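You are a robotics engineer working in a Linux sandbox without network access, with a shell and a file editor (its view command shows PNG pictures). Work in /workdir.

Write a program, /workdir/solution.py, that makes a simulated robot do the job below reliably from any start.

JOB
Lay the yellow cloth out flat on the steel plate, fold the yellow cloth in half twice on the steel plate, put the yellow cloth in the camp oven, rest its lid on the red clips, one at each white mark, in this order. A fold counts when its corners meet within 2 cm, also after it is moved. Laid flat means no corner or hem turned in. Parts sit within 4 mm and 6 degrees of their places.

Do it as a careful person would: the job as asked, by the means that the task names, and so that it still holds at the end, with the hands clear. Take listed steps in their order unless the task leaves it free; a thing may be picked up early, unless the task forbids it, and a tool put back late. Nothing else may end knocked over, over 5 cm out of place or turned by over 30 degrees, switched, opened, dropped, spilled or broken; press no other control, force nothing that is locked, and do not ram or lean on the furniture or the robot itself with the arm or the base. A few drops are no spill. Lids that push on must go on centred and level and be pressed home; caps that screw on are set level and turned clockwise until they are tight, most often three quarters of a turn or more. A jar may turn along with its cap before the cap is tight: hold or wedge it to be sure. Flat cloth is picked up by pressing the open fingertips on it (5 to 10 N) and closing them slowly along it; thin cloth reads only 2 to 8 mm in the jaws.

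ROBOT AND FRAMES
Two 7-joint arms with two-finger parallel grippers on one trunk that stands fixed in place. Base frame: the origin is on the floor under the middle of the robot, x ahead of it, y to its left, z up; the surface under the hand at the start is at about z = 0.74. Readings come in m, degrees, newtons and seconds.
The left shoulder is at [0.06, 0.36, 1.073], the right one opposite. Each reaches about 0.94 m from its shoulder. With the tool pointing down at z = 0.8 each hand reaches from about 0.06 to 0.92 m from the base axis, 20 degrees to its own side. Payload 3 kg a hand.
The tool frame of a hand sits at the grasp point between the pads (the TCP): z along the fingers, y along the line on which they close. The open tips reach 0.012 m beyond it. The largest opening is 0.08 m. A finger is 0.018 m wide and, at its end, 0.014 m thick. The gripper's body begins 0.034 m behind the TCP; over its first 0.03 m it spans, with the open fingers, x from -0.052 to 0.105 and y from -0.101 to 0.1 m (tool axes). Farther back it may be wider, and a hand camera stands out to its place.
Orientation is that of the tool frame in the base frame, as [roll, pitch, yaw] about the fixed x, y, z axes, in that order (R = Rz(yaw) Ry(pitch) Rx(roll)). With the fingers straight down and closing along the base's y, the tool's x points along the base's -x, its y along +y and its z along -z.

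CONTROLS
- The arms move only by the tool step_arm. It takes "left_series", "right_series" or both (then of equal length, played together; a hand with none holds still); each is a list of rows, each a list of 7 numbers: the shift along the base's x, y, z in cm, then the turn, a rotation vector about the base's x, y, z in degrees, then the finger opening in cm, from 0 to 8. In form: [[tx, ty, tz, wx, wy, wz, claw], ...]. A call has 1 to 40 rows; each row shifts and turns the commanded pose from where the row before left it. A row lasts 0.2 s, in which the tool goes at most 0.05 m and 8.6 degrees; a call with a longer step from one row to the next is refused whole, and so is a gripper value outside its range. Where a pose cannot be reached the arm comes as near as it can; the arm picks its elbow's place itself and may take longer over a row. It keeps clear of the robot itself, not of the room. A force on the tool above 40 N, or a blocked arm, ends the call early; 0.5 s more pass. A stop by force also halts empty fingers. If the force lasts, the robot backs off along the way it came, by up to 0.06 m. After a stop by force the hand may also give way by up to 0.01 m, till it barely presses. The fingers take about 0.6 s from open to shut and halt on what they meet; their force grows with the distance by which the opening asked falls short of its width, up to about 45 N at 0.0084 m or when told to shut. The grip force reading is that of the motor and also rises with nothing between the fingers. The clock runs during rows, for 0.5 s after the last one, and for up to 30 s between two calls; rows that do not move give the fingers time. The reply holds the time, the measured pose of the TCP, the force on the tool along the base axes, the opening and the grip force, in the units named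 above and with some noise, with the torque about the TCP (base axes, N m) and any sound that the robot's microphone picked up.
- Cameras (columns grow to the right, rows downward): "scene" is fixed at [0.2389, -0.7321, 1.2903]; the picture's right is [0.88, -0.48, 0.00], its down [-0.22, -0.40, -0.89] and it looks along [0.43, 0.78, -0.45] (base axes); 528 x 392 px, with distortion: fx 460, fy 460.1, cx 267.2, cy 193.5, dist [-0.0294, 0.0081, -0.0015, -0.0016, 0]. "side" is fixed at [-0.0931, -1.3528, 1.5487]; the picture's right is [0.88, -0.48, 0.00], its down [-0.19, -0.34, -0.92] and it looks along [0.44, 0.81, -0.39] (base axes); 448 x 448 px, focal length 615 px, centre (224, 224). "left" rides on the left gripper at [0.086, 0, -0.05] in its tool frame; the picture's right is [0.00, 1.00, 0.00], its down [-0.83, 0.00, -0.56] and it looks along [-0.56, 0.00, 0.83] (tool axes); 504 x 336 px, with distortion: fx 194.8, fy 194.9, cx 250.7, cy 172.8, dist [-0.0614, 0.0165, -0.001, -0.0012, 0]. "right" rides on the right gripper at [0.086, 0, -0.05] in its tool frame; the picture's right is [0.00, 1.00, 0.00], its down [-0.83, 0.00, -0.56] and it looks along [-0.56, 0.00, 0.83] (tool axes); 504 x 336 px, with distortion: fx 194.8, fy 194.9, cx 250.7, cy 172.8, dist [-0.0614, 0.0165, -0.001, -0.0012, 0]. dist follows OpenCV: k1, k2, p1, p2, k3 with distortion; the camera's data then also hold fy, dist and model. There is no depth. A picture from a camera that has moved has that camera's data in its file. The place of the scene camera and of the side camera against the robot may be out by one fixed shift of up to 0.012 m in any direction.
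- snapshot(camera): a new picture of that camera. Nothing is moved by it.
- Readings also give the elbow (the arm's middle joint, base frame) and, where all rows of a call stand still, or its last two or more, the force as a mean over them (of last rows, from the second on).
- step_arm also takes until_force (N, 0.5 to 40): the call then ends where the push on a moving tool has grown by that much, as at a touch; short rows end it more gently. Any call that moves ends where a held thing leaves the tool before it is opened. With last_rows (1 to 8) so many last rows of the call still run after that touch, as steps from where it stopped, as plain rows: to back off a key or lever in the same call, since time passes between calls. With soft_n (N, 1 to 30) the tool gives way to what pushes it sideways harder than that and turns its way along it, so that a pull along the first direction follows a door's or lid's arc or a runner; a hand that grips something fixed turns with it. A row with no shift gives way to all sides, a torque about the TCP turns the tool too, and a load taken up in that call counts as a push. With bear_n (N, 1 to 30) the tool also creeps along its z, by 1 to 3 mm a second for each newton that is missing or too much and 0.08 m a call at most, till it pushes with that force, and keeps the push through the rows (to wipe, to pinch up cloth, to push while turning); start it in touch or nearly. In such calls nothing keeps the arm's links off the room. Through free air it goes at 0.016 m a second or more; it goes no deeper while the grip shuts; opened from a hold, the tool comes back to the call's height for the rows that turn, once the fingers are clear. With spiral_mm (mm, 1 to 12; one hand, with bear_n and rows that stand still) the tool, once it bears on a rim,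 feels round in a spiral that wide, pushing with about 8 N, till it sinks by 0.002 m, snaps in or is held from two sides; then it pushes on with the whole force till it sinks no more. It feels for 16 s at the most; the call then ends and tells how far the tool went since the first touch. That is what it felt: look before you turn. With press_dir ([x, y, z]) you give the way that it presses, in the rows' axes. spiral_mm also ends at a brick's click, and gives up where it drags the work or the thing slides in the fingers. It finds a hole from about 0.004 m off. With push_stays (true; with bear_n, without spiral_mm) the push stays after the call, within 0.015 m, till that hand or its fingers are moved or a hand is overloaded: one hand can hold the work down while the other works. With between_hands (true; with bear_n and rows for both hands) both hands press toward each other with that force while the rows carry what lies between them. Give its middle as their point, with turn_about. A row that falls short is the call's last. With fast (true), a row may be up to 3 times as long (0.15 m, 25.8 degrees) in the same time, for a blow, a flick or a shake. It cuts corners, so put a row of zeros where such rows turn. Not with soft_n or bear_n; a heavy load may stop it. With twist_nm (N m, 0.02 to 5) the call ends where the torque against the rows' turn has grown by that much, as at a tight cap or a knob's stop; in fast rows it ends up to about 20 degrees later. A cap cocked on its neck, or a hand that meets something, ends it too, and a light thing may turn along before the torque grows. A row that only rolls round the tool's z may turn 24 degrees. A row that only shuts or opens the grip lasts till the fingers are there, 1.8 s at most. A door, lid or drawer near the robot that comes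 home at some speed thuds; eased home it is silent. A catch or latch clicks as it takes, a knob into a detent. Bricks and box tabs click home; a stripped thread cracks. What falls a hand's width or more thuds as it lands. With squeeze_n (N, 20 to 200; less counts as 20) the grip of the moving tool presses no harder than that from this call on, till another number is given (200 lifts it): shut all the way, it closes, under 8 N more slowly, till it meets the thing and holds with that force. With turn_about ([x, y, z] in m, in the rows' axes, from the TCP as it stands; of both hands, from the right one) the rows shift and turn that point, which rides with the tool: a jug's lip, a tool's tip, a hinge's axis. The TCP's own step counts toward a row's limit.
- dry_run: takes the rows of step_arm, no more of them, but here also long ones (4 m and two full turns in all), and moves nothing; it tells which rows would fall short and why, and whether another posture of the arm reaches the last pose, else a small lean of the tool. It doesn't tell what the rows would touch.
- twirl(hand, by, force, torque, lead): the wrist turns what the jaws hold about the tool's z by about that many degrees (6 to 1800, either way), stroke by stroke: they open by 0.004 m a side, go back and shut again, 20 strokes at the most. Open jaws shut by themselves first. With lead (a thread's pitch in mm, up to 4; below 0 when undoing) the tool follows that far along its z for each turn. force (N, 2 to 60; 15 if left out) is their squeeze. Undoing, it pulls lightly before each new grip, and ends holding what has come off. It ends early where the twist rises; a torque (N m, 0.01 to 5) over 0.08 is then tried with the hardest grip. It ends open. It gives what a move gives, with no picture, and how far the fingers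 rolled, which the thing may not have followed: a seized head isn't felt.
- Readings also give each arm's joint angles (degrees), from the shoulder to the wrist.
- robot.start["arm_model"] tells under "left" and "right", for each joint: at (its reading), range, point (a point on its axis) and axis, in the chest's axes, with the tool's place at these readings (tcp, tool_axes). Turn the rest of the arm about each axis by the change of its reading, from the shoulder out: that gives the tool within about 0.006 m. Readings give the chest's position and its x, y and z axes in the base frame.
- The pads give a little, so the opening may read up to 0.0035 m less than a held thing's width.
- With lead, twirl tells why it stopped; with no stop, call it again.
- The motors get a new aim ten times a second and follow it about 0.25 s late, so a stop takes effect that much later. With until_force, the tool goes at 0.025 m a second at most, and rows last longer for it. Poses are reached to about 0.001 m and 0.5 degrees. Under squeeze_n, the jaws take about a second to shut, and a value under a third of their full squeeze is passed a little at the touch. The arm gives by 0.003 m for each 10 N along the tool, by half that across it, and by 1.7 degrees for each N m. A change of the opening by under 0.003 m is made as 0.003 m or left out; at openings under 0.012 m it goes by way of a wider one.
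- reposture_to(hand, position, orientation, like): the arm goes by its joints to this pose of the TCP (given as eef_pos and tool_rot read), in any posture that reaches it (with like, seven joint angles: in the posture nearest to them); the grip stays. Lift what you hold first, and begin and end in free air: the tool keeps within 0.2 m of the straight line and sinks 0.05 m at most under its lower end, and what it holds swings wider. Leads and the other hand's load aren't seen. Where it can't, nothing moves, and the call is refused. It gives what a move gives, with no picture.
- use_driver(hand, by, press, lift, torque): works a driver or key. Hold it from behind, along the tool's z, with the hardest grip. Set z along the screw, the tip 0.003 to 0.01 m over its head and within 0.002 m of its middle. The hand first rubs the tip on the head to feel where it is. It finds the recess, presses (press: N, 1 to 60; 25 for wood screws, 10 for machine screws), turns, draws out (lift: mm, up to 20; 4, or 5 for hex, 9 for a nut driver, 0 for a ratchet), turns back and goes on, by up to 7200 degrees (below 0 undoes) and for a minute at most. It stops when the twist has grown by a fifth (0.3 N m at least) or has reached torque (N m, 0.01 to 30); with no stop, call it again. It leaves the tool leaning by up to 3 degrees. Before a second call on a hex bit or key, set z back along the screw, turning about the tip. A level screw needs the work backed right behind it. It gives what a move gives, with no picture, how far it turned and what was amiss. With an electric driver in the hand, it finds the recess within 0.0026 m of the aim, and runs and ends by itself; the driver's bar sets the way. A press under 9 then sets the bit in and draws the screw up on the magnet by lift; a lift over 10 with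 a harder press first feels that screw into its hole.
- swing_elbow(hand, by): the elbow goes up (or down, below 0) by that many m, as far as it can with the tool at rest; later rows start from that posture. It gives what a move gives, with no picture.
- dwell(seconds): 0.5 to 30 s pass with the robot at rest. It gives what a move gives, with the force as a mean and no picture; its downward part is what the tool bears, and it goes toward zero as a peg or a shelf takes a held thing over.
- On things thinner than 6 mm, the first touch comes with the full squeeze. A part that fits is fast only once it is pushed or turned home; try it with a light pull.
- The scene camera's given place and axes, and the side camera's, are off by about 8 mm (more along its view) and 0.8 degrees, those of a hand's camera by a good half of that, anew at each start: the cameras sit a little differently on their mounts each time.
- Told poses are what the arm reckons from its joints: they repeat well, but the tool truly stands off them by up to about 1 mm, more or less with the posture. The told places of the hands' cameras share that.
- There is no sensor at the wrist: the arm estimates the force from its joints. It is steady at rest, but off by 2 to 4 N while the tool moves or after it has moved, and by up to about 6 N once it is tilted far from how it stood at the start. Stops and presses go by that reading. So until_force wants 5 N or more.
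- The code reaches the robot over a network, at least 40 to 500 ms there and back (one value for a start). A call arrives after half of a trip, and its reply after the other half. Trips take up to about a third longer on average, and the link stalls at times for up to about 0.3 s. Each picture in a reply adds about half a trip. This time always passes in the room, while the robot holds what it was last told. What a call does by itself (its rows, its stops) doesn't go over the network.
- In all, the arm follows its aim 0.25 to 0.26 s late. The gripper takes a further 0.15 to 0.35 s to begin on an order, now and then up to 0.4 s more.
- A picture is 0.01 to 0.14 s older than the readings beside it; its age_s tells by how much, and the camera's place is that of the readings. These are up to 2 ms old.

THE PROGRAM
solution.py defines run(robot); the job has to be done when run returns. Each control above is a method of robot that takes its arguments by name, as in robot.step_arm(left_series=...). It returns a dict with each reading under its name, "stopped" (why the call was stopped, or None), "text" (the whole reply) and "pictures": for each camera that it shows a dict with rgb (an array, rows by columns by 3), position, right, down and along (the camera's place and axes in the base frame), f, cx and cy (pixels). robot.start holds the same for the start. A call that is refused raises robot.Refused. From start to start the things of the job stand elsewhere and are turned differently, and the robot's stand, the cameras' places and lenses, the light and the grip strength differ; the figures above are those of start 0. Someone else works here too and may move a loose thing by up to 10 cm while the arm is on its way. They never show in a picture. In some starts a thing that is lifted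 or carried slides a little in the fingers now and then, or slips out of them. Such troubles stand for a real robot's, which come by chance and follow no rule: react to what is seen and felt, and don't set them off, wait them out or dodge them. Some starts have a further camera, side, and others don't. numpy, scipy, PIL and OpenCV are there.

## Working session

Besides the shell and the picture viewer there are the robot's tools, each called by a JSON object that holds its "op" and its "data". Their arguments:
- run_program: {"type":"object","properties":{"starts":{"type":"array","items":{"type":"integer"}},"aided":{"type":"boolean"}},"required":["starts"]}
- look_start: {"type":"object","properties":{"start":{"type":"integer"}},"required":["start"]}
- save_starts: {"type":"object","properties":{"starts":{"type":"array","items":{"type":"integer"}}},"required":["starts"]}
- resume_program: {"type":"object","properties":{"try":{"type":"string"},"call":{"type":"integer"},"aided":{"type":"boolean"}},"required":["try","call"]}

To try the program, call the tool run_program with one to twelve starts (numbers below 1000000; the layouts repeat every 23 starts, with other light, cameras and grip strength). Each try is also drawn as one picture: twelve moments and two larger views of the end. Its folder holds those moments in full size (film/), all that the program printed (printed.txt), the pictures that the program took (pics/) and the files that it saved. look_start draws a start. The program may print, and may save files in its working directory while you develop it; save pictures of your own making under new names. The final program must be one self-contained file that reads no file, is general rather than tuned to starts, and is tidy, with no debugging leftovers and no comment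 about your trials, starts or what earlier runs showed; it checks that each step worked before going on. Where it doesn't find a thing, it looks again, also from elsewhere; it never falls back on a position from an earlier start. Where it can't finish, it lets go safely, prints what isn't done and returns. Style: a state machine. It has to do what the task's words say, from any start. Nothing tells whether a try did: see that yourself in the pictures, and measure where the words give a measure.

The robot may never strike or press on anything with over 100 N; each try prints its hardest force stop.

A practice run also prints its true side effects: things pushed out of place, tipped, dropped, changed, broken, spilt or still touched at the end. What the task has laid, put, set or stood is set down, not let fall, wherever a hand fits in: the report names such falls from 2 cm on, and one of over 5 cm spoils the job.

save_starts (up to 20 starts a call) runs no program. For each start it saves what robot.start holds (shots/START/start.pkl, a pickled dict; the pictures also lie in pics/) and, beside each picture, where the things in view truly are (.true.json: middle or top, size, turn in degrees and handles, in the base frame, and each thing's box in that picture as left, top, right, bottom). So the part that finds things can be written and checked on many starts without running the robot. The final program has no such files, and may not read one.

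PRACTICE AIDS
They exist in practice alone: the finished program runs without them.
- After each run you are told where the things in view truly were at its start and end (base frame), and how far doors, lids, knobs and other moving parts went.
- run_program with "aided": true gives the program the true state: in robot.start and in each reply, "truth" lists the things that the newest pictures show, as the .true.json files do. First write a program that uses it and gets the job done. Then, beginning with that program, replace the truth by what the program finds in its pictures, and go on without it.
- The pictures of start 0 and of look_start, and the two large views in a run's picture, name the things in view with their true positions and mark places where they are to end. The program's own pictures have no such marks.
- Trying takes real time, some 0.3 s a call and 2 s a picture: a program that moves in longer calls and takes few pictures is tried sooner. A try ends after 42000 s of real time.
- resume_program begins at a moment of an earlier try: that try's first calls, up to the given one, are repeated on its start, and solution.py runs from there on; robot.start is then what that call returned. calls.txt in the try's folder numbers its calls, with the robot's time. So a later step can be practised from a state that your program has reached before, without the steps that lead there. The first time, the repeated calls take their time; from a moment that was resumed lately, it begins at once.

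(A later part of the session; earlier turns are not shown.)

```bash
cd /workdir/dev; cat src/60_arms.py src/70_laundry.py
```

```text
# ---------------------------------------------------------------- the arms

@dataclass
class Pose:
    """Where a hand is to go; whatever is None stays as it is."""
    place: object = None
    axes: object = None
    opening: float = None


def attitude(hand, axes):
    """The tool's tilt (a level rotation vector) and its yaw, the latter within the range of that wrist."""
    normal = np.cross(-UP, axes[:, 2])
    tilt = normal / max(length(normal), 1e-9) * np.degrees(np.arctan2(length(normal), -axes[2, 2]))
    middle = -63.0 * SIDE[hand]
    return np.r_[tilt[:2], middle + wrap(heading(-spin(tilt, -1) @ axes[:, 0]) - middle)]


def cramped(hand, place, axes):
    """Whether a hand points outward close to its shoulder: unless the elbow is swung out, the wrist may flip there."""
    arm = place[:2] - SHOULDER[hand]
    return length(arm) < 0.71 and axes[:2, 2] @ unit(heading(arm)) > 0.35


class Arms:
    """The two arms: their last readings, their moves and their cameras."""

    def __init__(self, robot):
        self.robot, self.state = robot, robot.start
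        self.opening = {hand: min(8.0, round(100 * self.width(hand), 1)) for hand in HANDS}
        self.mounts = {hand: np.zeros(6) for hand in HANDS}
        self.table = dict.fromkeys(HANDS)
        self.knocks = 0

    def tcp(self, hand):
        return np.array(self.state[hand + '_eef_pos'])

    def axes(self, hand):
        return Rotation.from_euler('xyz', self.state[hand + '_tool_rot'], degrees=True).as_matrix()

    def width(self, hand):
        return self.state[hand + '_grip_width']

    def force(self, hand):
        return np.array(self.state[hand + '_force'])

    def look(self, hand):
        picture = self.robot.snapshot(camera=hand)['pictures'][hand]
        view = View(picture, self.tcp(hand), self.axes(hand), self.width(hand), self.mounts[hand], self.table[hand])
        self.table[hand] = view.table
        return view

    def rows(self, ways, step, turn):
        """Rows for straight moves through ways, each of which gives some hands a Pose."""
        hands = [hand for hand in HANDS if any(hand in way for way in ways)]
        now = {h: np.r_[self.tcp(h), attitude(h, self.axes(h)), self.opening[h]] for h in hands}
        tracks = {h: [now[h]] for h in hands}
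        for way in ways:
            goal = {h: now[h].copy() for h in hands}
            for h, pose in way.items():
                if pose.place is not None:
                    goal[h][:3] = pose.place
                if pose.axes is not None:
                    goal[h][3:6] = attitude(h, pose.axes)
                if pose.opening is not None:
                    goal[h][6] = pose.opening
            gaps = [goal[h] - now[h] for h in hands]
            count = int(max(max(length(g[:3]) / step, (length(g[3:5]) + abs(g[5])) / turn) for g in gaps)) + 1
            for h in hands:
                tracks[h] += list(np.linspace(now[h], goal[h], count + 1)[1:])
            now = goal
        series = {}
        for h in hands:
            track = np.array(tracks[h])
            turns = (Rotation.from_rotvec(at(track[:, 3:5], 0), degrees=True)
                     * Rotation.from_rotvec(track[:, 5:6] * UP, degrees=True))
            series[h] = np.c_[100 * np.diff(track[:, :3], axis=0),
                              (turns[1:] * turns[:-1].inv()).as_rotvec(degrees=True), track[1:, 6]].tolist()
        return series

    def play(self, series, **options):
        """Run rows. Returns whether a touch ended them; any other stop is trouble."""
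        for first in range(0, max(map(len, series.values())), 40):
            part = {hand: rows[first:first + 40] for hand, rows in series.items()}
            self.state = self.robot.step_arm(**{hand + '_series': rows for hand, rows in part.items()}, **options)
            self.opening.update({hand: rows[-1][6] for hand, rows in part.items()})
            stopped = self.state['stopped']
            if stopped and 'left the tool' in stopped:
                raise Slipped('a hand lost its hold')
            if stopped and 'until_force' in options:
                return True
            if stopped:
                self.knocks += 1
                raise Trouble('a move was stopped: ' + stopped)
            if 'out of reach' in self.state['text']:
                raise Unreachable('a pose is out of reach')
        return False

    def move(self, *ways, step=0.045, turn=8.0, **options):
        return self.play(self.rows(ways, step, turn), **options)

    def travel(self, way):
        """Go through free air to poses; on the way each arm turns, high up, into a plain posture with its elbow out."""
        def station(hand, place, axes):
            arm = place[:2] - SHOULDER[hand]
            reach = np.clip(length(arm), 0.65 if cramped(hand, place, axes) else 0.56, 0.7)
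            return at(SHOULDER[hand] + reach * unit(heading(arm)), max(place[2], SURFACE_Z + 0.24))

        self.rise(way, SURFACE_Z + 0.14)
        self.move({hand: Pose(station(hand, self.tcp(hand), self.axes(hand)), None, pose.opening) for hand, pose in way.items()})
        for hand, pose in way.items():
            self.reposture(hand, station(hand, pose.place, pose.axes), pose.axes)
        self.move(way)

    def wing(self, hand, axes, opening):
        """Go to a pose ahead of the shoulder and swing the elbow out, ready for cramped poses."""
        self.travel({hand: Pose(at(SHOULDER[hand] + 0.65 * unit(-9 * SIDE[hand]), SURFACE_Z + 0.25), axes, opening)})
        self.state = self.robot.swing_elbow(hand=hand, by=-0.05)

    def reposture(self, hand, place, axes):
        inward = -SIDE[hand] * heading(place[:2] - SHOULDER[hand])
        roll = inward + SIDE[hand] * attitude(hand, axes)[2]
        out = float(np.interp(roll, (-205, -185, 85, 100), (55, 15, 15, 0)))
        for like in ({'like': [inward - out, 20, out, 110, 0, 50, float(np.clip(roll, -200, 112))]}, {}):
            try:
                self.state = self.robot.reposture_to(
                    hand=hand, position=place.tolist(),
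                    orientation=Rotation.from_matrix(axes).as_euler('xyz', degrees=True).tolist(), **like)
                return
            except self.robot.Refused:
                log('REFUSED', self.state[hand + '_joint angles'])
                continue
        self.move({hand: Pose(place, axes)})

    def arrive(self, *ways, within=0.002, **options):
        """Move, then take out what is left of the distance to the last way."""
        self.move(*ways, {hand: Pose() for hand in ways[-1]}, **options)
        for _ in range(3):
            gaps = {hand: pose.place - self.tcp(hand) for hand, pose in ways[-1].items()}
            if all(length(gap) < within for gap in gaps.values()):
                return
            self.move({hand: Pose(self.tcp(hand) + gap * (1 if length(gap) > 0.003 else 0.6), ways[-1][hand].axes)
                       for hand, gap in gaps.items()})

    def work(self, hands, openings, shift=(0, 0, 0), **options):
        """Rows that run through finger openings, all with the same shift of the hands."""
        rows = [[*(100 * np.asarray(shift, float)), 0, 0, 0, opening] for opening in openings]
        return self.play({hand: rows for hand in hands}, **options)

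    def shut(self, hands, **options):
        """Close the fingers fully; a soft thing that gives way in them can end a call early."""
        for _ in range(4):
            with suppress(Slipped):
                return self.work(hands, [0, 0], **options)

    def holds(self, hand):
        return self.opening[hand] == 0 and self.width(hand) > 0.0008

    def rise(self, hands, z):
        """Lift hands straight up to at least a height."""
        low = {hand: Pose(at(self.tcp(hand), z)) for hand in hands if self.tcp(hand)[2] < z - 0.005}
        if low:
            with suppress(Unreachable):
                self.move(low)
        if any(self.tcp(hand)[2] < z - 0.04 for hand in low):
            raise Unreachable('a hand does not get clear')


# ---------------------------------------------------------------- handling the cloth

STRIP_HOME = (-0.113, 0.04)     # the place on the plate of the cloth folded once
STACK_HOME = (-0.105, 0.055)    # and of the cloth folded twice
NARROW = 0.15                   # closer together than this, both hands turn their cameras outward


class Laundry:
    """What the hands do to the cloth. Places are given in the plate's axes u and v."""

    def __init__(self, arms, plate):
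        self.arms, self.plate = arms, plate
        self.obstacles = []     # centre and radius of what the right hand has to keep clear of
        self.outward = False    # whether the right hand's camera points away from the left hand

    def spot(self, u, v, height):
        return at(self.plate.point(u, v), self.plate.z + height)

    def aside(self, hand):
        return Pose(self.spot(-0.2, -0.03 + 0.33 * SIDE[hand], 0.25))

    def pair(self, middle, spacing, yaw=0.0, pitch=0.0, roll=0.0, opening=None):
        """Both hands side by side across the heading yaw, their fingers closing along it; roll lowers the left one."""
        swing = tipped(yaw, pitch) @ tipped(yaw - 90, roll)
        across = swing @ at(unit(yaw + 90), 0) * spacing / 2
        if self.outward:
            lean = np.interp(spacing, (CLOSEST, 0.105, NARROW), (20, 13, 10))
            right = tool(yaw + 90, np.interp(spacing, (0.13, NARROW), (20, 10)))
        else:
            lean = np.interp(spacing, (NARROW, 0.18), (15, 10))
            right = tool(yaw - 90, -lean)
        return {'left': Pose(middle + across, swing @ tool(yaw - 90, lean), opening),
                'right': Pose(middle - across, swing @ right, opening)}

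    def see(self, around=None):
        """Look down on the cloth, by default on the plate."""
        around = self.plate.point(-0.02, 0.04) if around is None else around
        arm = around - [0.125, 0] - SHOULDER['left']
        place = SHOULDER['left'] + arm * np.clip(length(arm), 0.5, 0.78) / length(arm)
        self.arms.rise(HANDS, self.plate.z + 0.1)
        self.arms.move({'right': self.aside('right'), 'left': Pose(at(self.arms.tcp('left'), self.plate.z + 0.14))})
        self.arms.travel({'left': Pose(at(place, self.plate.z + 0.275), tool(-179, -34), 8)})
        self.arms.move({'left': Pose()}, {'left': Pose()})
        return Cloth(self.arms.look('left'), around, 0.28, self.plate)

    def approach(self, hand, pose):
        """Bring one hand to just over a pose, with the other one out of its way."""
        other = HANDS[hand == 'left']
        self.arms.move({other: self.aside(other)})
        self.arms.travel({hand: Pose(at(pose.place, self.plate.z + 0.14), pose.axes, pose.opening)})
        self.arms.arrive({hand: Pose(at(pose.place, self.plate.z + 0.045), pose.axes)})

    def approach_pair(self, middle, spacing, yaw, opening):
        """Bring both hands to just over a pair of points; sharp angles are taken only low down, where the arms clear each other."""
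        def way(height, spacing, yaw):
            return self.pair(at(middle, self.plate.z + height), spacing, yaw, opening=opening)

        mild = max(yaw, -45)
        start = way(0.22, spacing, mild)
        for hand, pose in start.items():
            pose.place = self.spot(-0.12, 0.02 + 0.17 * SIDE[hand], 0.22)
        self.arms.travel(start)
        self.arms.move(way(0.15, spacing + 0.04, mild), way(0.13, spacing, mild), way(0.11, spacing, yaw))
        self.arms.arrive(way(0.045, spacing, yaw))

    def press(self, hands, force):
        arms = self.arms
        high = {hand: Pose(at(arms.tcp(hand), self.plate.z + 0.018)) for hand in hands if arms.tcp(hand)[2] > self.plate.z + 0.02}
        if high:
            arms.move(high, step=0.02)
        arms.work(hands, [arms.opening[hands[0]]] * 7, bear_n=force)

    def pinch(self, hands, drift=None, force=7):
        """Press open fingers on the cloth and close them; with drift, the finger on that side stays where it is."""
        arms, shift = self.arms, (0, 0, 0) if drift is None else at(drift * 0.0025, 0)
        self.press(hands, force)
        for _ in range(4):
            widest = 100 * max(arms.width(hand) for hand in hands)
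            with suppress(Slipped):
                arms.work(hands, [*np.arange(widest - 0.5, 0.2, -0.5), 0], shift, bear_n=force)
                break
        arms.shut(hands, bear_n=force)
        self.check_hold(hands)

    def check_hold(self, hands):
        if not all(self.arms.holds(hand) for hand in hands):
            raise Slipped('the cloth is not in the fingers')

    def let_go(self, hands, shift):
        self.arms.work(hands, [1, 2, 3, 4, 5, 5], shift)

    def put_down(self):
        """Lower onto the plate whatever hangs from the hands, and open them."""
        arms, plate = self.arms, self.plate
        hands = [hand for hand in HANDS if arms.holds(hand)]
        if hands:
            middle = np.mean([arms.tcp(hand) for hand in hands], 0)
            if middle[2] > plate.z + 0.04 or plate.local(middle)[0] < plate.brink + 0.02:
                v = 0.04 if 'left' in hands else -0.03
                path = (at(middle, max(middle[2], plate.z + 0.24)), self.spot(-0.15, v, 0.26), self.spot(-0.075, v, 0.06))
                with suppress(Trouble):
                    for hand in set(HANDS) - set(hands):
                        arms.move({hand: Pose(arms.tcp(hand) + 0.04 * UP, opening=4)}, {hand: self.aside(hand)})
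                for point in path:
                    shift = point - np.mean([arms.tcp(hand) for hand in hands], 0)
                    with suppress(Trouble):
                        arms.move({hand: Pose(arms.tcp(hand) + shift) for hand in hands}, step=0.03)
        with suppress(Trouble):
            self.let_go(HANDS, (0, 0, 0.003))

    def slide(self, grip, goal, turn):
        """Press the left hand's open fingers on the cloth at grip, carry that point to goal and turn it."""
        start = min(-15, 45 - abs(turn) / 2) - turn / 2
        self.approach('left', Pose(grip, tool(start), 8))
        self.press(('left',), 6)
        goal = at(goal, self.arms.tcp('left')[2])
        self.arms.move({'left': Pose(goal, tool(start + np.clip(turn, -60, 60)))}, {'left': Pose(goal, tool(start + turn))},
                       step=0.008, turn=4, bear_n=6)

    def corner_heights(self, box):
        """How high each corner stands, from how its outline shifts between two views to either side of this one."""
        arms, middle, aside, tips = self.arms, self.arms.tcp('left'), 0.13, []
        for side in (1, -1):
            arms.move({'left': Pose(middle + at(side * aside * unit(self.plate.yaw + 90), 0))}, {'left': Pose()}, {'left': Pose()})
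            view = arms.look('left')
            outline = Cloth(view, box.centre, 0.2, self.plate).outline
            tips.append([((outline - box.centre) @ box.diagonal(k)).max() for k in range(4)])
        return np.subtract(*tips) * (-1, -1, 1, 1) * (view.place[2] - self.plate.z) / (np.sqrt(2) * aside)

    def iron(self, corner, outward):
        """Brush a raised corner outward with the shut left fingers, just clear of the cloth, and press it down."""
        arms, arm = self.arms, corner - SHOULDER['left']
        yaw = heading(arm) + (90 if heading(arm) > -12 and length(arm) > 0.72 else -90)
        axes = tipped(heading(arm), np.interp(length(arm), (0.77, 0.85), (0, 18))) @ tool(yaw)

        def tips(inside):
            return corner - inside * outward - TIP * axes[:2, 2]

        self.approach('left', Pose(tips(0.06), axes, 0))
        self.press(('left',), 4)
        clear = arms.tcp('left')[2] + 0.004
        arms.move({'left': Pose(at(arms.tcp('left'), clear))}, {'left': Pose(at(tips(0.014), clear))}, step=0.008)
        with suppress(Unreachable):
            arms.work(('left',), [0] * 5, bear_n=8)

    def hang_by_one(self, place, inward):
        """Pick the cloth up at one point and draw it onto the plate over the table's edge."""
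        arms, edge, lane = self.arms, self.plate.brink, 0.065
        arm = place - SHOULDER['left']
        if length(arm) < PLUMB_REACH:
            yaw = -63 + wrap(heading(inward) + 90 + 63, 180)
            side = np.sign(unit(yaw - 90) @ inward)
            self.approach('left', Pose(place, tool(yaw), 4))
            self.pinch(('left',), inward)
        else:
            side = 1
            self.approach('left', Pose(place, tool(heading(arm), 30), 4))
            self.pinch(('left',))
        axes, v = tool(self.plate.yaw - 90 * side), self.plate.local(place)[1]
        arms.move({'left': Pose(at(arms.tcp('left'), self.plate.z + 0.16))},
                  {'left': Pose(self.spot(edge + 0.06, 0.85 * v, 0.34))},
                  {'left': Pose(self.spot(edge + 0.06, 0.35 * v + 0.65 * lane, 0.34), axes)}, step=0.04)
        arms.work(('left',), [0] * 2)
        if arms.width('left') < 0.0015:
            raise Slipped('too little of the cloth is in the fingers')
        out = -0.08 if arms.width('left') < 0.0042 else 0.045     # a thick bunch may slip: it stays over the table
        arms.move(*[{'left': Pose(self.spot(edge + u, lane, height))}
                    for u, height in ((out, 0.33), (out, 0.26), (out + 0.03, 0.16), (out + 0.13, 0.1), (0.23, 0.05))],
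                  {'left': Pose(self.spot(edge + 0.31, lane, 0.035), tipped(self.plate.yaw, 15) @ axes)}, step=0.035)
        self.let_go(('left',), (0, 0, 0.003))

    def turns_outward(self, grips):
        return grips.spacing < NARROW or wrap(grips.yaw - self.plate.yaw) < -8

    def can_take(self, grips, spare=0.0):
        """Whether both hands get at these grips on the plate, with so much to spare."""
        yaw, outward = wrap(grips.yaw - self.plate.yaw), self.turns_outward(grips)
        left, right = grips.points
        bulk = [right + (0.12 if outward else 0.04) * unit(grips.yaw - 90), right + 0.09 * unit(grips.yaw)]
        room = all(length(point - centre) > radius + spare for point in bulk for centre, radius in self.obstacles)
        reach = all(length(point - SHOULDER[hand]) < PLUMB_REACH - 0.01 - spare for hand, point in zip(HANDS, grips.points))
        on_plate = all(u > 0.018 + spare - self.plate.half[0] and abs(v) < self.plate.half[1] - 0.018 - spare
                       for u, v in self.plate.local([left, right]))
        return room and reach and on_plate and -65 + 400 * spare < yaw < (5 if outward else 25) - 400 * spare

    def way_to_take(self, cloth, grips):
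        """The least shift and turn of the cloth about its middle after which the grips can be taken; None if there is none."""
        def cost(move):
            return np.hypot(*move[:2]) + 0.0012 * abs(move[2])

        steps = np.arange(-0.12, 0.121, 0.015)
        for u, v, turn in sorted(product(steps, steps, range(-60, 61, 6)), key=cost):
            shift = self.plate.point(u, v) - self.plate.centre
            if self.can_take(grips.moved(cloth.centre, shift, turn), 0.014):
                return shift, turn
        return None

    def take_hem(self, grips):
        """Pinch a hem with both hands, lift it and pull it taut; returns the hands' spacing."""
        arms = self.arms
        self.outward = self.turns_outward(grips)
        self.approach_pair(grips.middle, grips.spacing, grips.yaw, 4)
        self.pinch(HANDS, unit(grips.yaw))
        middle = (arms.tcp('left') + arms.tcp('right')) / 2
        spacing = grips.spacing + 0.002
        high = self.spot(-0.14, 0.04, 0.22)
        arms.move(self.pair(at(middle, self.plate.z + 0.08), spacing, grips.yaw), self.pair(high, spacing, self.plate.yaw), step=0.03)
        widest = CLOTH - np.maximum(grips.margins, 0.035).sum()
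        if widest > spacing + 0.005:
            arms.move(self.pair(high, widest, self.plate.yaw), step=0.002, until_force=5)
            spacing = length(arms.tcp('left') - arms.tcp('right')) - 0.003
        self.check_hold(HANDS)
        return spacing

    def lane(self, overhang, spacing):
        """The v along which to carry a hem, so that the cloth lands on the plate and the right hand has room."""
        return max(0.02 - overhang, spacing / 2 - (0.005 if self.outward else 0.09))

    def draw_over_edge(self, spacing, overhang):
        """Hang the cloth beyond the table's edge and draw it onto the plate; its far hem comes to lie nearest."""
        def way(u, height, pitch=0, roll=0, yaw=0):
            return self.pair(self.spot(self.plate.brink + u, v, height), spacing, self.plate.yaw + yaw, pitch, roll)

        v, roll = self.lane(overhang, spacing), np.clip(200 * overhang, -15, 15)
        self.arms.move(way(0.05, 0.28, 0, roll), way(-0.05, 0.29, 0, roll), way(-0.06, 0.18, 0, roll), step=0.04)
        self.check_hold(HANDS)
        self.arms.move(way(0.01, 0.13, 0, roll), way(0.14, 0.08, 5, roll / 2), way(0.21, 0.05, 15, 0, -4),
                       way(0.25, 0.034, 25, 0, -8), step=0.03)
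        self.let_go(HANDS, (0, 0, 0.002))

    def lay_out(self, spacing, overhang):
        """Lift the cloth by its hem over the far side of the plate and lay it down toward the robot."""
        def way(u, height, pitch=0):
            return self.pair(self.spot(u, v, height), spacing, self.plate.yaw, pitch)

        arms, v = self.arms, self.lane(overhang, spacing)
        arms.move(way(-0.04, 0.25, 15), way(0.04, 0.275, 35), way(0.085, 0.27, 45), step=0.04)
        arms.move(way(0.1, 0.26, 50), step=0.007)
        arms.work(HANDS, [0] * 3)
        self.check_hold(HANDS)
        arms.move(way(0.095, 0.245, 50), way(0.035, 0.21, 35), step=0.02)
        arms.move(way(-0.045, 0.13, 15), way(-0.115, 0.06), way(-0.142, 0.04), way(-0.145, 0.019), step=0.03)
        arms.work(HANDS, [0] * 2, bear_n=3)
        arms.work(HANDS, np.arange(0.7, 4.8, 0.5), at(-0.0027 * unit(self.plate.yaw), 0), bear_n=3)

    def fold_square(self, box):
        """Halve the flat cloth; the crease comes to lie on the far side."""
        middle = box.centre - VAR['bias'] * unit(box.yaw)
        self.outward = False
        self.approach_pair(middle, 0.2, box.yaw, VAR['op1'])
        self.pinch(HANDS)
        self.lay_halves(middle, box.yaw, 0.2, VAR['op1'] / 200, self.plate.point(*STRIP_HOME), self.plate.yaw, VAR['push1'])

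    def fold_strip(self, box):
        """Halve the cloth again, with a pinch wide enough for both layers; the four corners come to lie nearest, on the right."""
        spacing = 0.112
        middle = box.centre + (box.size[0] / 2 - 0.007 - spacing / 2) * unit(box.yaw)
        self.outward = True
        self.approach_pair(middle, spacing, box.yaw - 90, VAR['op'])
        self.pinch(HANDS, force=10)
        self.lay_halves(middle, box.yaw - 90, spacing, 0.03, self.plate.point(*STACK_HOME), self.plate.yaw - 3, VAR['push'])

    def lay_halves(self, middle, across, spacing, loop, goal, yaw, push):
        """Lift the cloth, held loop below the line that halves it, so that its halves hang side by side.

        Then draw them onto the plate over the table's edge, toward the heading yaw, till they lie round goal.
        """
        def way(ahead, height, pitch=0):
            return self.pair(at(goal + ahead * unit(yaw), self.plate.z + height), spacing, yaw, pitch)

        arms = self.arms
        PIC(self, 'pinch')
        arms.move(self.pair(at(middle, self.plate.z + 0.11), spacing, across),
                  self.pair(at(middle, self.plate.z + 0.145), spacing, max(across, -65)), way(0, 0.17), step=0.02)
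        edge = (self.plate.brink - self.plate.local(goal)[0]) / np.cos(np.radians(yaw - self.plate.yaw))
        self.check_hold(HANDS)
        PIC(self, 'hang')
        arms.move(way(edge - 0.055, 0.165), way(edge - 0.055, 0.06), step=0.025)
        crease = CLOTH / 4 - loop
        arms.move(way(edge + 0.03, 0.05), way(crease - 0.022, 0.04, 5), way(crease, 0.026, 5), step=0.02)
        PIC(self, 'laid')
        arms.work(HANDS, [1, 2, 3, 3])
        arms.move(way(crease + push, 0.028, 5), way(crease + push, 0.05, 5), step=0.012)

    def push_back(self, crease, v, goal):
        """Push the folded cloth toward the robot by its crease, from the u crease to the u goal."""
        arms = self.arms
        self.approach('left', Pose(self.plate.point(crease + 0.025, v), tool(self.plate.yaw), 7))
        self.press(('left',), 3)
        arms.move({'left': Pose(at(self.plate.point(goal + 0.007, v), arms.tcp('left')[2]))}, step=0.008, bear_n=3)
        clear = arms.tcp('left') + 0.004 * UP
        arms.move({'left': Pose(clear)}, *[{'left': Pose(clear + at(0.012 * unit(self.plate.yaw), rise))} for rise in (0, 0.05)])

    def take_overhang(self, v):
        """Take all layers by their faces where they stand out over the table's edge, and lift the cloth."""
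        def tips(u, height, tilt, opening=None):
            axes = tipped(self.plate.yaw, tilt) @ tool(self.plate.yaw + 90)
            return {'right': Pose(self.spot(self.plate.brink + u, v, height) - TIP * axes[:, 2], axes, opening)}

        arms = self.arms
        arms.move({'left': self.aside('left')})
        arms.travel(tips(0.02, 0.15, 0, 7))
        arms.move(tips(-0.02, 0.07, 50), tips(-0.035, 0.003, 50), step=0.03)
        arms.arrive(tips(0.012, 0.001, 50), step=0.012)
        with suppress(Slipped):
            arms.move(tips(-0.003, 0.005, 50, 0), step=0.002)
        arms.shut(('right',))
        if arms.width('right') < 0.002:
            raise Slipped('not all layers of the cloth are in the fingers')
        arms.move(tips(0.02, 0.065, 38), tips(0.06, 0.13, 15), tips(0.09, 0.18, 0), step=0.015, turn=5)
        self.check_hold(('right',))

    def lay_in(self, oven):
        """Draw the hanging cloth over the rim and onto the oven's floor."""
        arms, across = self.arms, heading(oven.centre - SHOULDER['right']) - 78

        def way(ahead, height):
            return {'right': Pose(at(oven.centre + ahead * unit(across), self.plate.z + RIM_TOP + height), tool(across + 270))}

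        arms.move(way(-0.19, 0.1), way(-0.18, 0.075), step=0.015, turn=5)
        self.check_hold(('right',))
        arms.move(way(-0.11, 0.05), way(-0.03, 0.003), way(0.01, -0.02), way(0.055, -0.026), step=0.012)
        arms.work(('right',), [1, 2, 3, 4, 4])
        arms.rise(('right',), self.plate.z + RIM_TOP + 0.1)


VAR = dict(op1=3.5, bias=0.0025, push1=0.028, op=6.6, push=0.037, re=0)
```

```bash
cd /workdir/dev; cat src/80_job.py
```

```text
# ---------------------------------------------------------------- the job

# Poses (x, y, z, yaw, lean) from which each hand looks over the table, with its camera turned to several sides
SURVEY = {'left': [(0.66, 0.40, 1.00, 0, -10), (0.70, 0.12, 0.96, 0, -20), (0.72, 0.10, 0.92, -90, 0), (0.74, 0.24, 0.97, -179, -20)],
          'right': [(0.66, -0.22, 1.00, 0, -10), (0.68, 0.03, 0.96, 0, -10), (0.70, 0.05, 0.92, 90, 0), (0.66, -0.02, 0.97, 179, -25)]}
# Places (u, v) beside the plate over which a hand searches its own half of the table
VANTAGES = ((0.08, 0.35), (-0.05, 0.47), (0.12, 0.15), (-0.08, 0.2), (0.0, 0.0))
HANDY = 0.755                   # the oven's distance from the right shoulder at which all of its rim is in easy reach
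FLAT_HOME = (-0.012, 0.03)      # the flat cloth's place on the plate
IRON_HOME = (-0.052, 0.055)     # and where the left hand reaches all of its corners
TURNTABLE = (-0.04, 0.045)      # and where it can be turned right round
STEPS = ('lay the cloth out flat', 'fold it once', 'fold it again', 'put it in the oven', 'set the clips', 'rest the lid on them')
# How often a state may be entered, if not the usual number of times
USUAL_LIMIT = 10
LIMITS = dict(survey=3, find_things=6, inspect=90, spread=50, smooth=30, hang=15, check_corners=20, iron=15,
              offer=20, check_clips=30, take_clip=12, set_clip=14)
MOST_KNOCKS = 6                 # unforeseen stops by force after which the job is given up


class Job:
    """The state machine. Each state is a method that does one thing and returns the next state."""

    def __init__(self, robot):
        self.arms = Arms(robot)
        self.plate = self.laundry = self.fitter = self.views = None
        self.done = 0               # how many of the STEPS
        self.visits = Counter()
        self.cloth = self.box = self.cloth_place = self.stack_v = None
        self.last_lay = None        # how the cloth came to lie: 'drawn', 'out', 'smoothed', 'curled' or 'folded'
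        self.hem_yaw = None         # the way inward from an edge that is known to be a hem and no crease
        self.misses = self.slides = self.draws = 0
        self.raised, self.ironed = [], Counter()
        self.oven = self.oven_start = self.rail = self.lid_place = None
        self.grip = self.mark = None

    def run(self):
        state = self.survey
        while state and self.visits[state.__name__] < LIMITS.get(state.__name__, USUAL_LIMIT) and self.arms.knocks < MOST_KNOCKS:
            self.visits[state.__name__] += 1
            try:
                TAG[0] = state.__name__
                state = state()
            except Trouble as trouble:
                LOGFAIL(state)
                print(f'{state.__name__}: {trouble}')
                state = self.recovery(state)
        self.finish()

    def recovery(self, state):
        """The state from which to go on after trouble in this one."""
        if self.laundry is None:
            return self.survey
        if state == self.find_things:
            return state
        if self.done < 4:
            self.laundry.put_down()
            return self.offer if state == self.stow and self.visits['stow'] % 3 else self.inspect
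        if self.done < 5:
            return self.check_clips
        return self.rescue_lid

    def finish(self):
        if self.laundry:
            with suppress(Trouble):
                if self.done < 4:
                    self.laundry.put_down()
                self.arms.rise(HANDS, self.plate.z + 0.19)
                self.arms.move({hand: self.laundry.aside(hand) for hand in HANDS})
        print('Not done: ' + ', '.join(STEPS[self.done:]) if self.done < len(STEPS) else 'The job is done.')

    # ---- finding things

    def tour(self):
        """Views of the table from both hands."""
        arms, views = self.arms, {hand: [] for hand in HANDS}
        arms.rise(HANDS, SURFACE_Z + 0.15)
        park = {hand: Pose(np.array([0.55, 0.05 + 0.3 * SIDE[hand], 1.0]), tool(0), 8) for hand in HANDS}
        (arms.travel if self.plate else arms.move)(park)
        for hand in HANDS[::-1]:
            for x, y, z, yaw, lean in SURVEY[hand]:
                arms.move({hand: Pose((x, y, z), tool(yaw, lean))}, {hand: Pose()})
                views[hand].append(arms.look(hand))
            arms.move({hand: park[hand]})
        return views

    def search(self, see, hands, last):
        """What see(hand, place) finds at its last known place, or else from one vantage after another."""
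        tries = [] if last is None else [(min(hands, key=lambda hand: length(last - SHOULDER[hand])), last)]
        for hand, place in tries + [(hand, self.plate.point(u, v * SIDE[hand])) for hand in hands for u, v in VANTAGES]:
            other = HANDS[hand == 'left']
            if length(self.arms.tcp(other) - self.laundry.aside(other).place) > 0.03:
                self.arms.rise((other,), self.plate.z + 0.19)
                self.arms.move({other: self.laundry.aside(other)})
            with suppress(Trouble):
                return see(hand, place)
        raise Trouble('it is not to be found')

    def see_oven(self, back=0.055):
        last = self.oven
        self.oven, view = self.search(lambda _, place: self.fitter.see_oven(place, last and last.yaw, back), ('right',), last and last.centre)
        return view

    def spot_cloth(self, views):
        sights = []
        for view in views['left'] + views['right']:
            with suppress(Trouble):
                sights.append(Cloth(view, self.plate.point(0.08, 0), 0.62, self.plate))
        if not sights:
            raise Trouble('the cloth is not on the table')
        self.cloth_place = max(sights, key=lambda cloth: (cloth.whole, cloth.area)).centre

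    def spot_rail(self, views):
        """Where the clips stand on their rail."""
        z = self.plate.z + RAIL_TOP + CLIP_BACK
        clips = max((find_clips(view, self.plate.centre, 0.6, z) for view in views['right']), key=len)
        clips = [clip for clip in clips if not self.oven or length(clip.place - self.oven.centre) > RIM + 0.03]
        if not clips:
            raise Trouble('no clip is in sight')
        self.rail = np.median([clip.place for clip in clips], 0)
        return clips

    def survey(self):
        views = self.tour()
        self.arms.mounts, plate = calibrate(views, find_plate(views['left'] + views['right']))
        plate.brink = find_brink(views['left'] + views['right'], plate)
        self.plate, self.views = plate, views
        self.laundry, self.fitter = Laundry(self.arms, plate), Fitter(self.arms, plate)
        return self.find_things

    def find_things(self):
        views, self.views = self.views or self.tour(), None
        self.spot_cloth(views)
        self.see_oven()
        self.laundry.obstacles = [(self.oven.centre, RIM + 0.025)] + [(clip.place, 0.035) for clip in self.spot_rail(views)]
        return self.inspect

    # ---- the cloth

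    def inspect(self):
        """Look at the cloth and choose what it needs next."""
        plate, laundry = self.plate, self.laundry
        try:
            self.cloth = laundry.see(self.cloth_place)
            if not self.cloth.whole:
                self.cloth = laundry.see(self.cloth.centre)
        except Unseen:
            return self.find_things
        self.box = box = self.cloth.box()
        on_plate = np.abs(plate.local(self.cloth.centre)).max() < plate.half.min() - 0.02
        self.cloth_place = None if on_plate else self.cloth.centre
        LOGBOX(self)
        if self.done >= 2 and self.cloth.overhangs:
            return self.draw_in
        if self.done >= 2 and box.fits(CLOTH / 2 + 0.003, CLOTH / 2 + 0.003, 0.013, 0.013) and box.size.sum() < CLOTH + 0.0115:
            self.done = 3
            return self.draw_oven if self.oven_start is None else self.offer
        if self.done >= 2 and box.size.max() < 0.65 * CLOTH:
            return self.reopen
        if self.done in (1, 2) and box.size[0] < box.size[1] and box.fits(CLOTH, CLOTH / 2, 0.017, (0.016, 0.01, 0.01, 0.016)):
            self.done = 2
            home = length(box.centre - plate.point(*STRIP_HOME)) < 0.018 and -2.5 < box.yaw - plate.yaw < 7
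            return self.fold_again if home else self.square_strip
        self.done, share = 0, self.cloth.area / CLOTH ** 2
        if not on_plate:
            return self.hang
        if self.last_lay != 'curled' and box.fits(CLOTH, CLOTH, 0.0125, 0.025):
            home = length(box.centre - plate.point(*FLAT_HOME)) < 0.02 and abs(wrap(box.yaw - plate.yaw, 90)) < 5
            return self.check_corners if home else self.smooth
        if self.last_lay == 'out' and share > 0.85:
            return self.smooth
        return self.unfold if self.last_lay in ('drawn', 'out') and share < 0.57 else self.spread

    def hang(self):
        """Draw the cloth out by one point."""
        def fit(grip):
            u = self.plate.local(grip[0])[0]
            return length(grip[0] - SHOULDER['left']) < PLUMB_REACH and u > self.plate.brink + 0.03

        grips = sorted(self.cloth.single_grips(), key=fit, reverse=True)
        self.last_lay, self.hem_yaw, self.slides, self.draws, self.misses = None, None, 0, 0, self.misses + 1
        OUT.append('h')
        self.laundry.hang_by_one(*grips[(self.misses - 1) % len(grips)])
        self.misses, self.cloth_place = 0, None
        return self.inspect

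    def unfold(self):
        """Lift the top layer by its middle, so that a doubled cloth falls open."""
        self.last_lay, self.slides, self.draws = None, 0, 0
        OUT.append('unfold')
        self.laundry.hang_by_one(self.cloth.centre, unit(self.plate.yaw))
        return self.inspect

    def reopen(self):
        """Take a badly folded cloth by the open end of its top layer and draw it out."""
        laundry, grips = self.laundry, self.box.near_grips()
        self.done, self.last_lay, self.slides, self.draws = 0, None, 0, 0
        OUT.append('R%d' % VAR['re'])
        if VAR['re'] == 0:
            spacing = laundry.take_hem(grips)
            laundry.draw_over_edge(spacing, grips.overhang(spacing))
        else:
            laundry.hang_by_one(grips.points[2 - VAR['re']], unit(grips.yaw))
        self.hem_yaw = self.plate.yaw + 90
        return self.inspect

    def spread(self):
        """Take the best hem with both hands and spread the cloth from it; if need be, first slide that hem toward the robot.

        A flap that runs across the held hem stays as it is, so a whole hem is best; and a
        hem at the side is preferred where the near one has brought no gain.
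        """
        laundry, cloth = self.laundry, self.cloth
        stuck = not self.slides and (self.last_lay == 'smoothed' or self.draws >= 2)

        def askew(grips):
            return wrap(self.plate.yaw - 15 - grips.yaw)

        def worth(grips):
            known = self.hem_yaw is not None and abs(wrap(grips.yaw - self.hem_yaw)) < 40
            return (grips.worth + 0.12 * grips.whole + 0.2 * known + 0.085 * (stuck and 50 < abs(askew(grips)) < 130)
                    + 0.03 * laundry.can_take(grips) - (0.0006 if self.slides else 0.00025) * abs(askew(grips)))

        grips = max((grips for grips in cloth.hem_grips() if self.slides < 4 or laundry.can_take(grips)), key=worth, default=None)
        if grips is None:
            return self.hang
        if not laundry.can_take(grips):
            way = laundry.way_to_take(cloth, grips) if abs(askew(grips)) < 65 else None
            shift, turn = way or (self.plate.point(*TURNTABLE) - cloth.centre, askew(grips))
            self.slides += 1
            OUT.append('s%.0f' % turn)
            self.hem_yaw = self.hem_yaw and self.hem_yaw + turn
            laundry.slide(cloth.centre, cloth.centre + shift, turn)
            return self.inspect
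        last, self.last_lay, self.hem_yaw, self.slides, self.ironed = self.last_lay, None, None, 0, Counter()
        spacing = laundry.take_hem(grips)
        if last not in ('smoothed', 'curled') and spacing > (0.125 if last == 'drawn' else 0.155):
            laundry.lay_out(spacing, grips.overhang(spacing))
            self.last_lay, self.draws = 'out', 0
        else:
            laundry.draw_over_edge(spacing, grips.overhang(spacing))
            self.last_lay, self.draws = 'drawn', self.draws + 1
        OUT.append(self.last_lay[0] + '%.0f' % (1000 * spacing))
        return self.inspect

    def smooth(self):
        """Slide the cloth to its place on the plate; going away from the robot, this also turns out what is tucked under."""
        plate, box = self.plate, self.box
        u = max(FLAT_HOME[0], plate.local(box.centre)[0] + 0.045) if self.last_lay == 'out' else FLAT_HOME[0]
        goal, turn = plate.point(u, FLAT_HOME[1]), wrap(plate.yaw - box.yaw, 90)
        lead = 0.025 * unit(heading(goal - box.centre))
        self.last_lay = 'smoothed'
        OUT.append('sm')
        self.laundry.slide(box.centre + lead, goal + spin(UP, turn)[:2, :2] @ lead, turn)
        return self.inspect

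    def check_corners(self):
        """The cloth is flat if no corner stands up or is turned in."""
        heights, gaps = self.laundry.corner_heights(self.box), self.box.corner_gaps
        LOGEARS(self, heights, gaps)
        self.raised = [k for k in range(4) if (heights[k] > 0.009 or gaps[k] > 0.007) and not self.ironed[k]
                       or heights[k] > 0.014 and self.ironed[k] < 2]
        if self.raised:
            return self.iron
        if heights.max() > 0.016 or gaps.max() > 0.0095:
            self.last_lay = 'curled'
            return self.spread
        self.done = 1
        return self.fold_once

    def iron(self):
        box = self.box
        if any(length(box.corner(k) - SHOULDER['left']) > 0.86 for k in self.raised):
            goal = self.plate.point(*IRON_HOME)
            self.laundry.slide(box.centre, goal, 0)
            box.centre = goal
        for k in self.raised:
            self.ironed[k] += 1
            self.laundry.iron(box.corner(k), box.diagonal(k))
        return self.inspect

    def fold_once(self):
        self.last_lay = 'folded'
        self.laundry.fold_square(self.box)
        return self.inspect

    def square_strip(self):
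        """Slide the cloth, folded once, to where both hands get at it."""
        OUT.append('sq')
        self.laundry.slide(self.box.centre, self.plate.point(*STRIP_HOME), self.plate.yaw + 2 - self.box.yaw)
        return self.inspect

    def draw_in(self):
        """Slide the folded cloth away from the table's edge."""
        OUT.append('in')
        self.laundry.slide(self.cloth.centre, self.cloth.centre + 0.05 * unit(self.plate.yaw), 0)
        return self.inspect

    def fold_again(self):
        self.laundry.fold_strip(self.box)
        return self.inspect

    def offer(self):
        """Push the folded cloth back till its open end stands out over the table's edge."""
        plate, depth = self.plate, self.box.size[0]
        overhang = 0.028 + 0.006 * (self.visits['stow'] % 3)
        cloth = self.cloth or self.laundry.see()
        self.cloth = None
        outline = plate.local(cloth.outline)
        self.stack_v = (outline[:, 1].min() + outline[:, 1].max()) / 2
        crease = np.percentile(outline[:, 0], 88) - BLUR
        if crease < plate.brink - overhang + depth + 0.006:
            return self.stow
        self.laundry.push_back(crease, self.stack_v, plate.brink - overhang + depth)
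        return self.offer

    def stow(self):
        self.laundry.take_overhang(self.stack_v - 0.01)
        self.laundry.lay_in(self.oven)
        return self.check_stowed

    def check_stowed(self):
        view = self.see_oven(back=0)
        self.cloth = Cloth(view, self.oven.centre, 0.16, self.plate, self.plate.z + OVEN_FLOOR + 0.003)
        self.box = self.cloth.box()
        LOGBOX(self)
        self.done = 4
        return self.check_clips

    # ---- the oven and the clips

    def draw_oven(self):
        """Draw the oven a little toward the right arm, if the far marks are not in easy reach."""
        self.see_oven()
        oven, arm = self.oven, self.oven.centre - SHOULDER['right']
        turn = np.clip(wrap(heading(arm) + 34 - oven.yaw, 72), -20, 0)
        shift = np.clip(max(length(arm) - HANDY, 0.1 * np.radians(-turn)), 0, max(0.04, length(arm) - HANDY - 0.02))
        self.oven_start = oven
        if shift > 0.008:
            self.fitter.draw_oven(oven, -shift * unit(heading(arm)), turn)
            self.oven = Oven(oven.centre - shift * unit(heading(arm)), oven.yaw + turn)
            self.see_oven()
        return self.inspect if self.done < 4 else self.check_clips

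    def check_clips(self):
        """Look which marks still lack a clip, and choose the farthest."""
        view = self.see_oven()
        oven = self.oven
        seen = find_clips(view, oven.centre, RIM + 0.03, self.plate.z + RIM_TOP + CLIP_BACK)
        bare = [mark for mark in oven.marks if all(length(clip.place - ring(oven.centre, RIM, mark)) > 0.02 for clip in seen)]
        if not bare:
            self.done = 5
            return self.fetch_lid
        self.mark = max(bare, key=lambda mark: unit(mark)[0])
        if self.arms.holds('right'):
            return self.set_clip
        return self.draw_oven if length(oven.centre - SHOULDER['right']) > HANDY + 0.035 else self.take_clip

    def take_clip(self):
        z = self.plate.z + RAIL_TOP

        def see(hand, place):
            view = self.fitter.look_down(hand, place, z + 0.175, opening=8)
            return self.spot_rail({hand: [view]})

        clips = self.search(see, ('right',), self.rail)
        clip = min(clips, key=lambda clip: clip.place[1])
        toward = wrap(clip.yaw + 90, 180)
        self.grip = self.fitter.take_clip(clip, z, toward)
        return self.check_clips

    def set_clip(self):
        fitter, seat, toward = self.fitter, self.plate.z + RIM_TOP, self.fitter.facing(self.oven, self.mark)
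        place = fitter.see_mark(self.oven, self.mark)
        for _ in range(3):
            fitter.set_clip(place, seat, toward, self.grip)
            clip = fitter.see_clip(Clip(place, self.mark + 90, CLIP), seat + CLIP_BACK, toward)
            OUT[-1] += '/%.1f' % (1000 * length(clip.place - place))
            if length(clip.place - place) < 0.003:
                return self.take_clip if self.visits['set_clip'] < 5 else self.check_clips
            self.grip = fitter.take_clip(clip, seat, toward)
        raise Trouble('the clip does not stay at its mark')

    # ---- the lid

    def handover(self):
        """A free place on the plate that both hands reach."""
        def cost(place):
            crowding = max(0.0, RIM + LID + 0.04 - length(place - self.oven.centre))
            return 10 * crowding + 10 * max(0.0, length(place - SHOULDER['right']) - PLUMB_REACH + 0.01) + length(place - self.plate.centre)

        return min((self.plate.point(u, v) for u, v in product(np.arange(-0.15, 0, 0.01), np.arange(-0.03, 0.12, 0.01))), key=cost)

    def fetch_lid(self):
        """Bring the lid within reach of the right hand."""
        fitter, z = self.fitter, self.plate.z
        lid = self.search(lambda hand, place: fitter.see_lid(hand, place, z), HANDS, self.lid_place)
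        self.lid_place, goal = lid.centre, self.handover()
        if length(lid.centre - SHOULDER['right']) < PLUMB_REACH + 0.005:
            return self.rest_lid
        if length(lid.centre - SHOULDER['left']) > PLUMB_REACH + 0.005:
            self.lid_place = next(p for p in np.linspace(lid.centre, goal, 50) if length(p - SHOULDER['left']) < PLUMB_REACH - 0.008)
            fitter.draw_lid(lid, self.lid_place)
            return self.fetch_lid
        self.move_lid('left', lid, Lid(goal, self.plate.yaw + 90, z))
        return self.rest_lid

    def move_lid(self, hand, lid, goal):
        try:
            self.fitter.take_lid(hand, lid)
            short = self.fitter.carry_lid(hand, goal)
            OUT.append('dz%.0f' % (1000 * short))
            if abs(short) > 0.0045:
                raise Trouble('the lid does not come down on its seat')
        finally:
            self.lid_place = self.arms.tcp(hand)[:2]
        self.fitter.leave_lid(hand)

    def rest_lid(self):
        self.see_oven(back=0)
        lid = self.fitter.see_lid('right', self.lid_place, self.plate.z)
        if length(lid.centre - SHOULDER['right']) > PLUMB_REACH + 0.005:
            return self.fetch_lid
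        self.move_lid('right', lid, Lid(self.oven.centre, self.oven.yaw, self.plate.z + LID_SEAT))
        return self.check_lid

    def check_lid(self):
        seat = Lid(self.oven.centre, self.oven.yaw, self.plate.z + LID_SEAT)
        lid = self.fitter.see_lid('right', seat.centre, seat.z)
        LOGLID(self, lid, seat)
        if length(lid.centre - seat.centre) > 0.003 or abs(wrap(lid.yaw - seat.yaw, 180)) > 4:
            self.move_lid('right', lid, seat)
            return self.check_lid
        self.done = 6
        return None

    def rescue_lid(self):
        """After trouble with the lid: set it down on the plate, wherever it is, and check the clips again."""
        arms, fitter, z = self.arms, self.fitter, self.plate.z
        free = Lid(self.handover(), self.plate.yaw + 90, z)
        for hand in HANDS:
            if arms.holds(hand):
                fitter.carry_lid(hand, free)
                fitter.leave_lid(hand)
                self.lid_place = free.centre
        arms.work(HANDS, [5, 5])
        arms.rise(HANDS, z + 0.19)
        if self.lid_place is not None and length(self.lid_place - self.oven.centre) < RIM / 2:
            self.move_lid('right', fitter.see_lid('right', self.lid_place, z + LID_SEAT + 0.004), free)
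        self.done = 4
        return self.check_clips


def run(robot):
    Job(robot).run()
```

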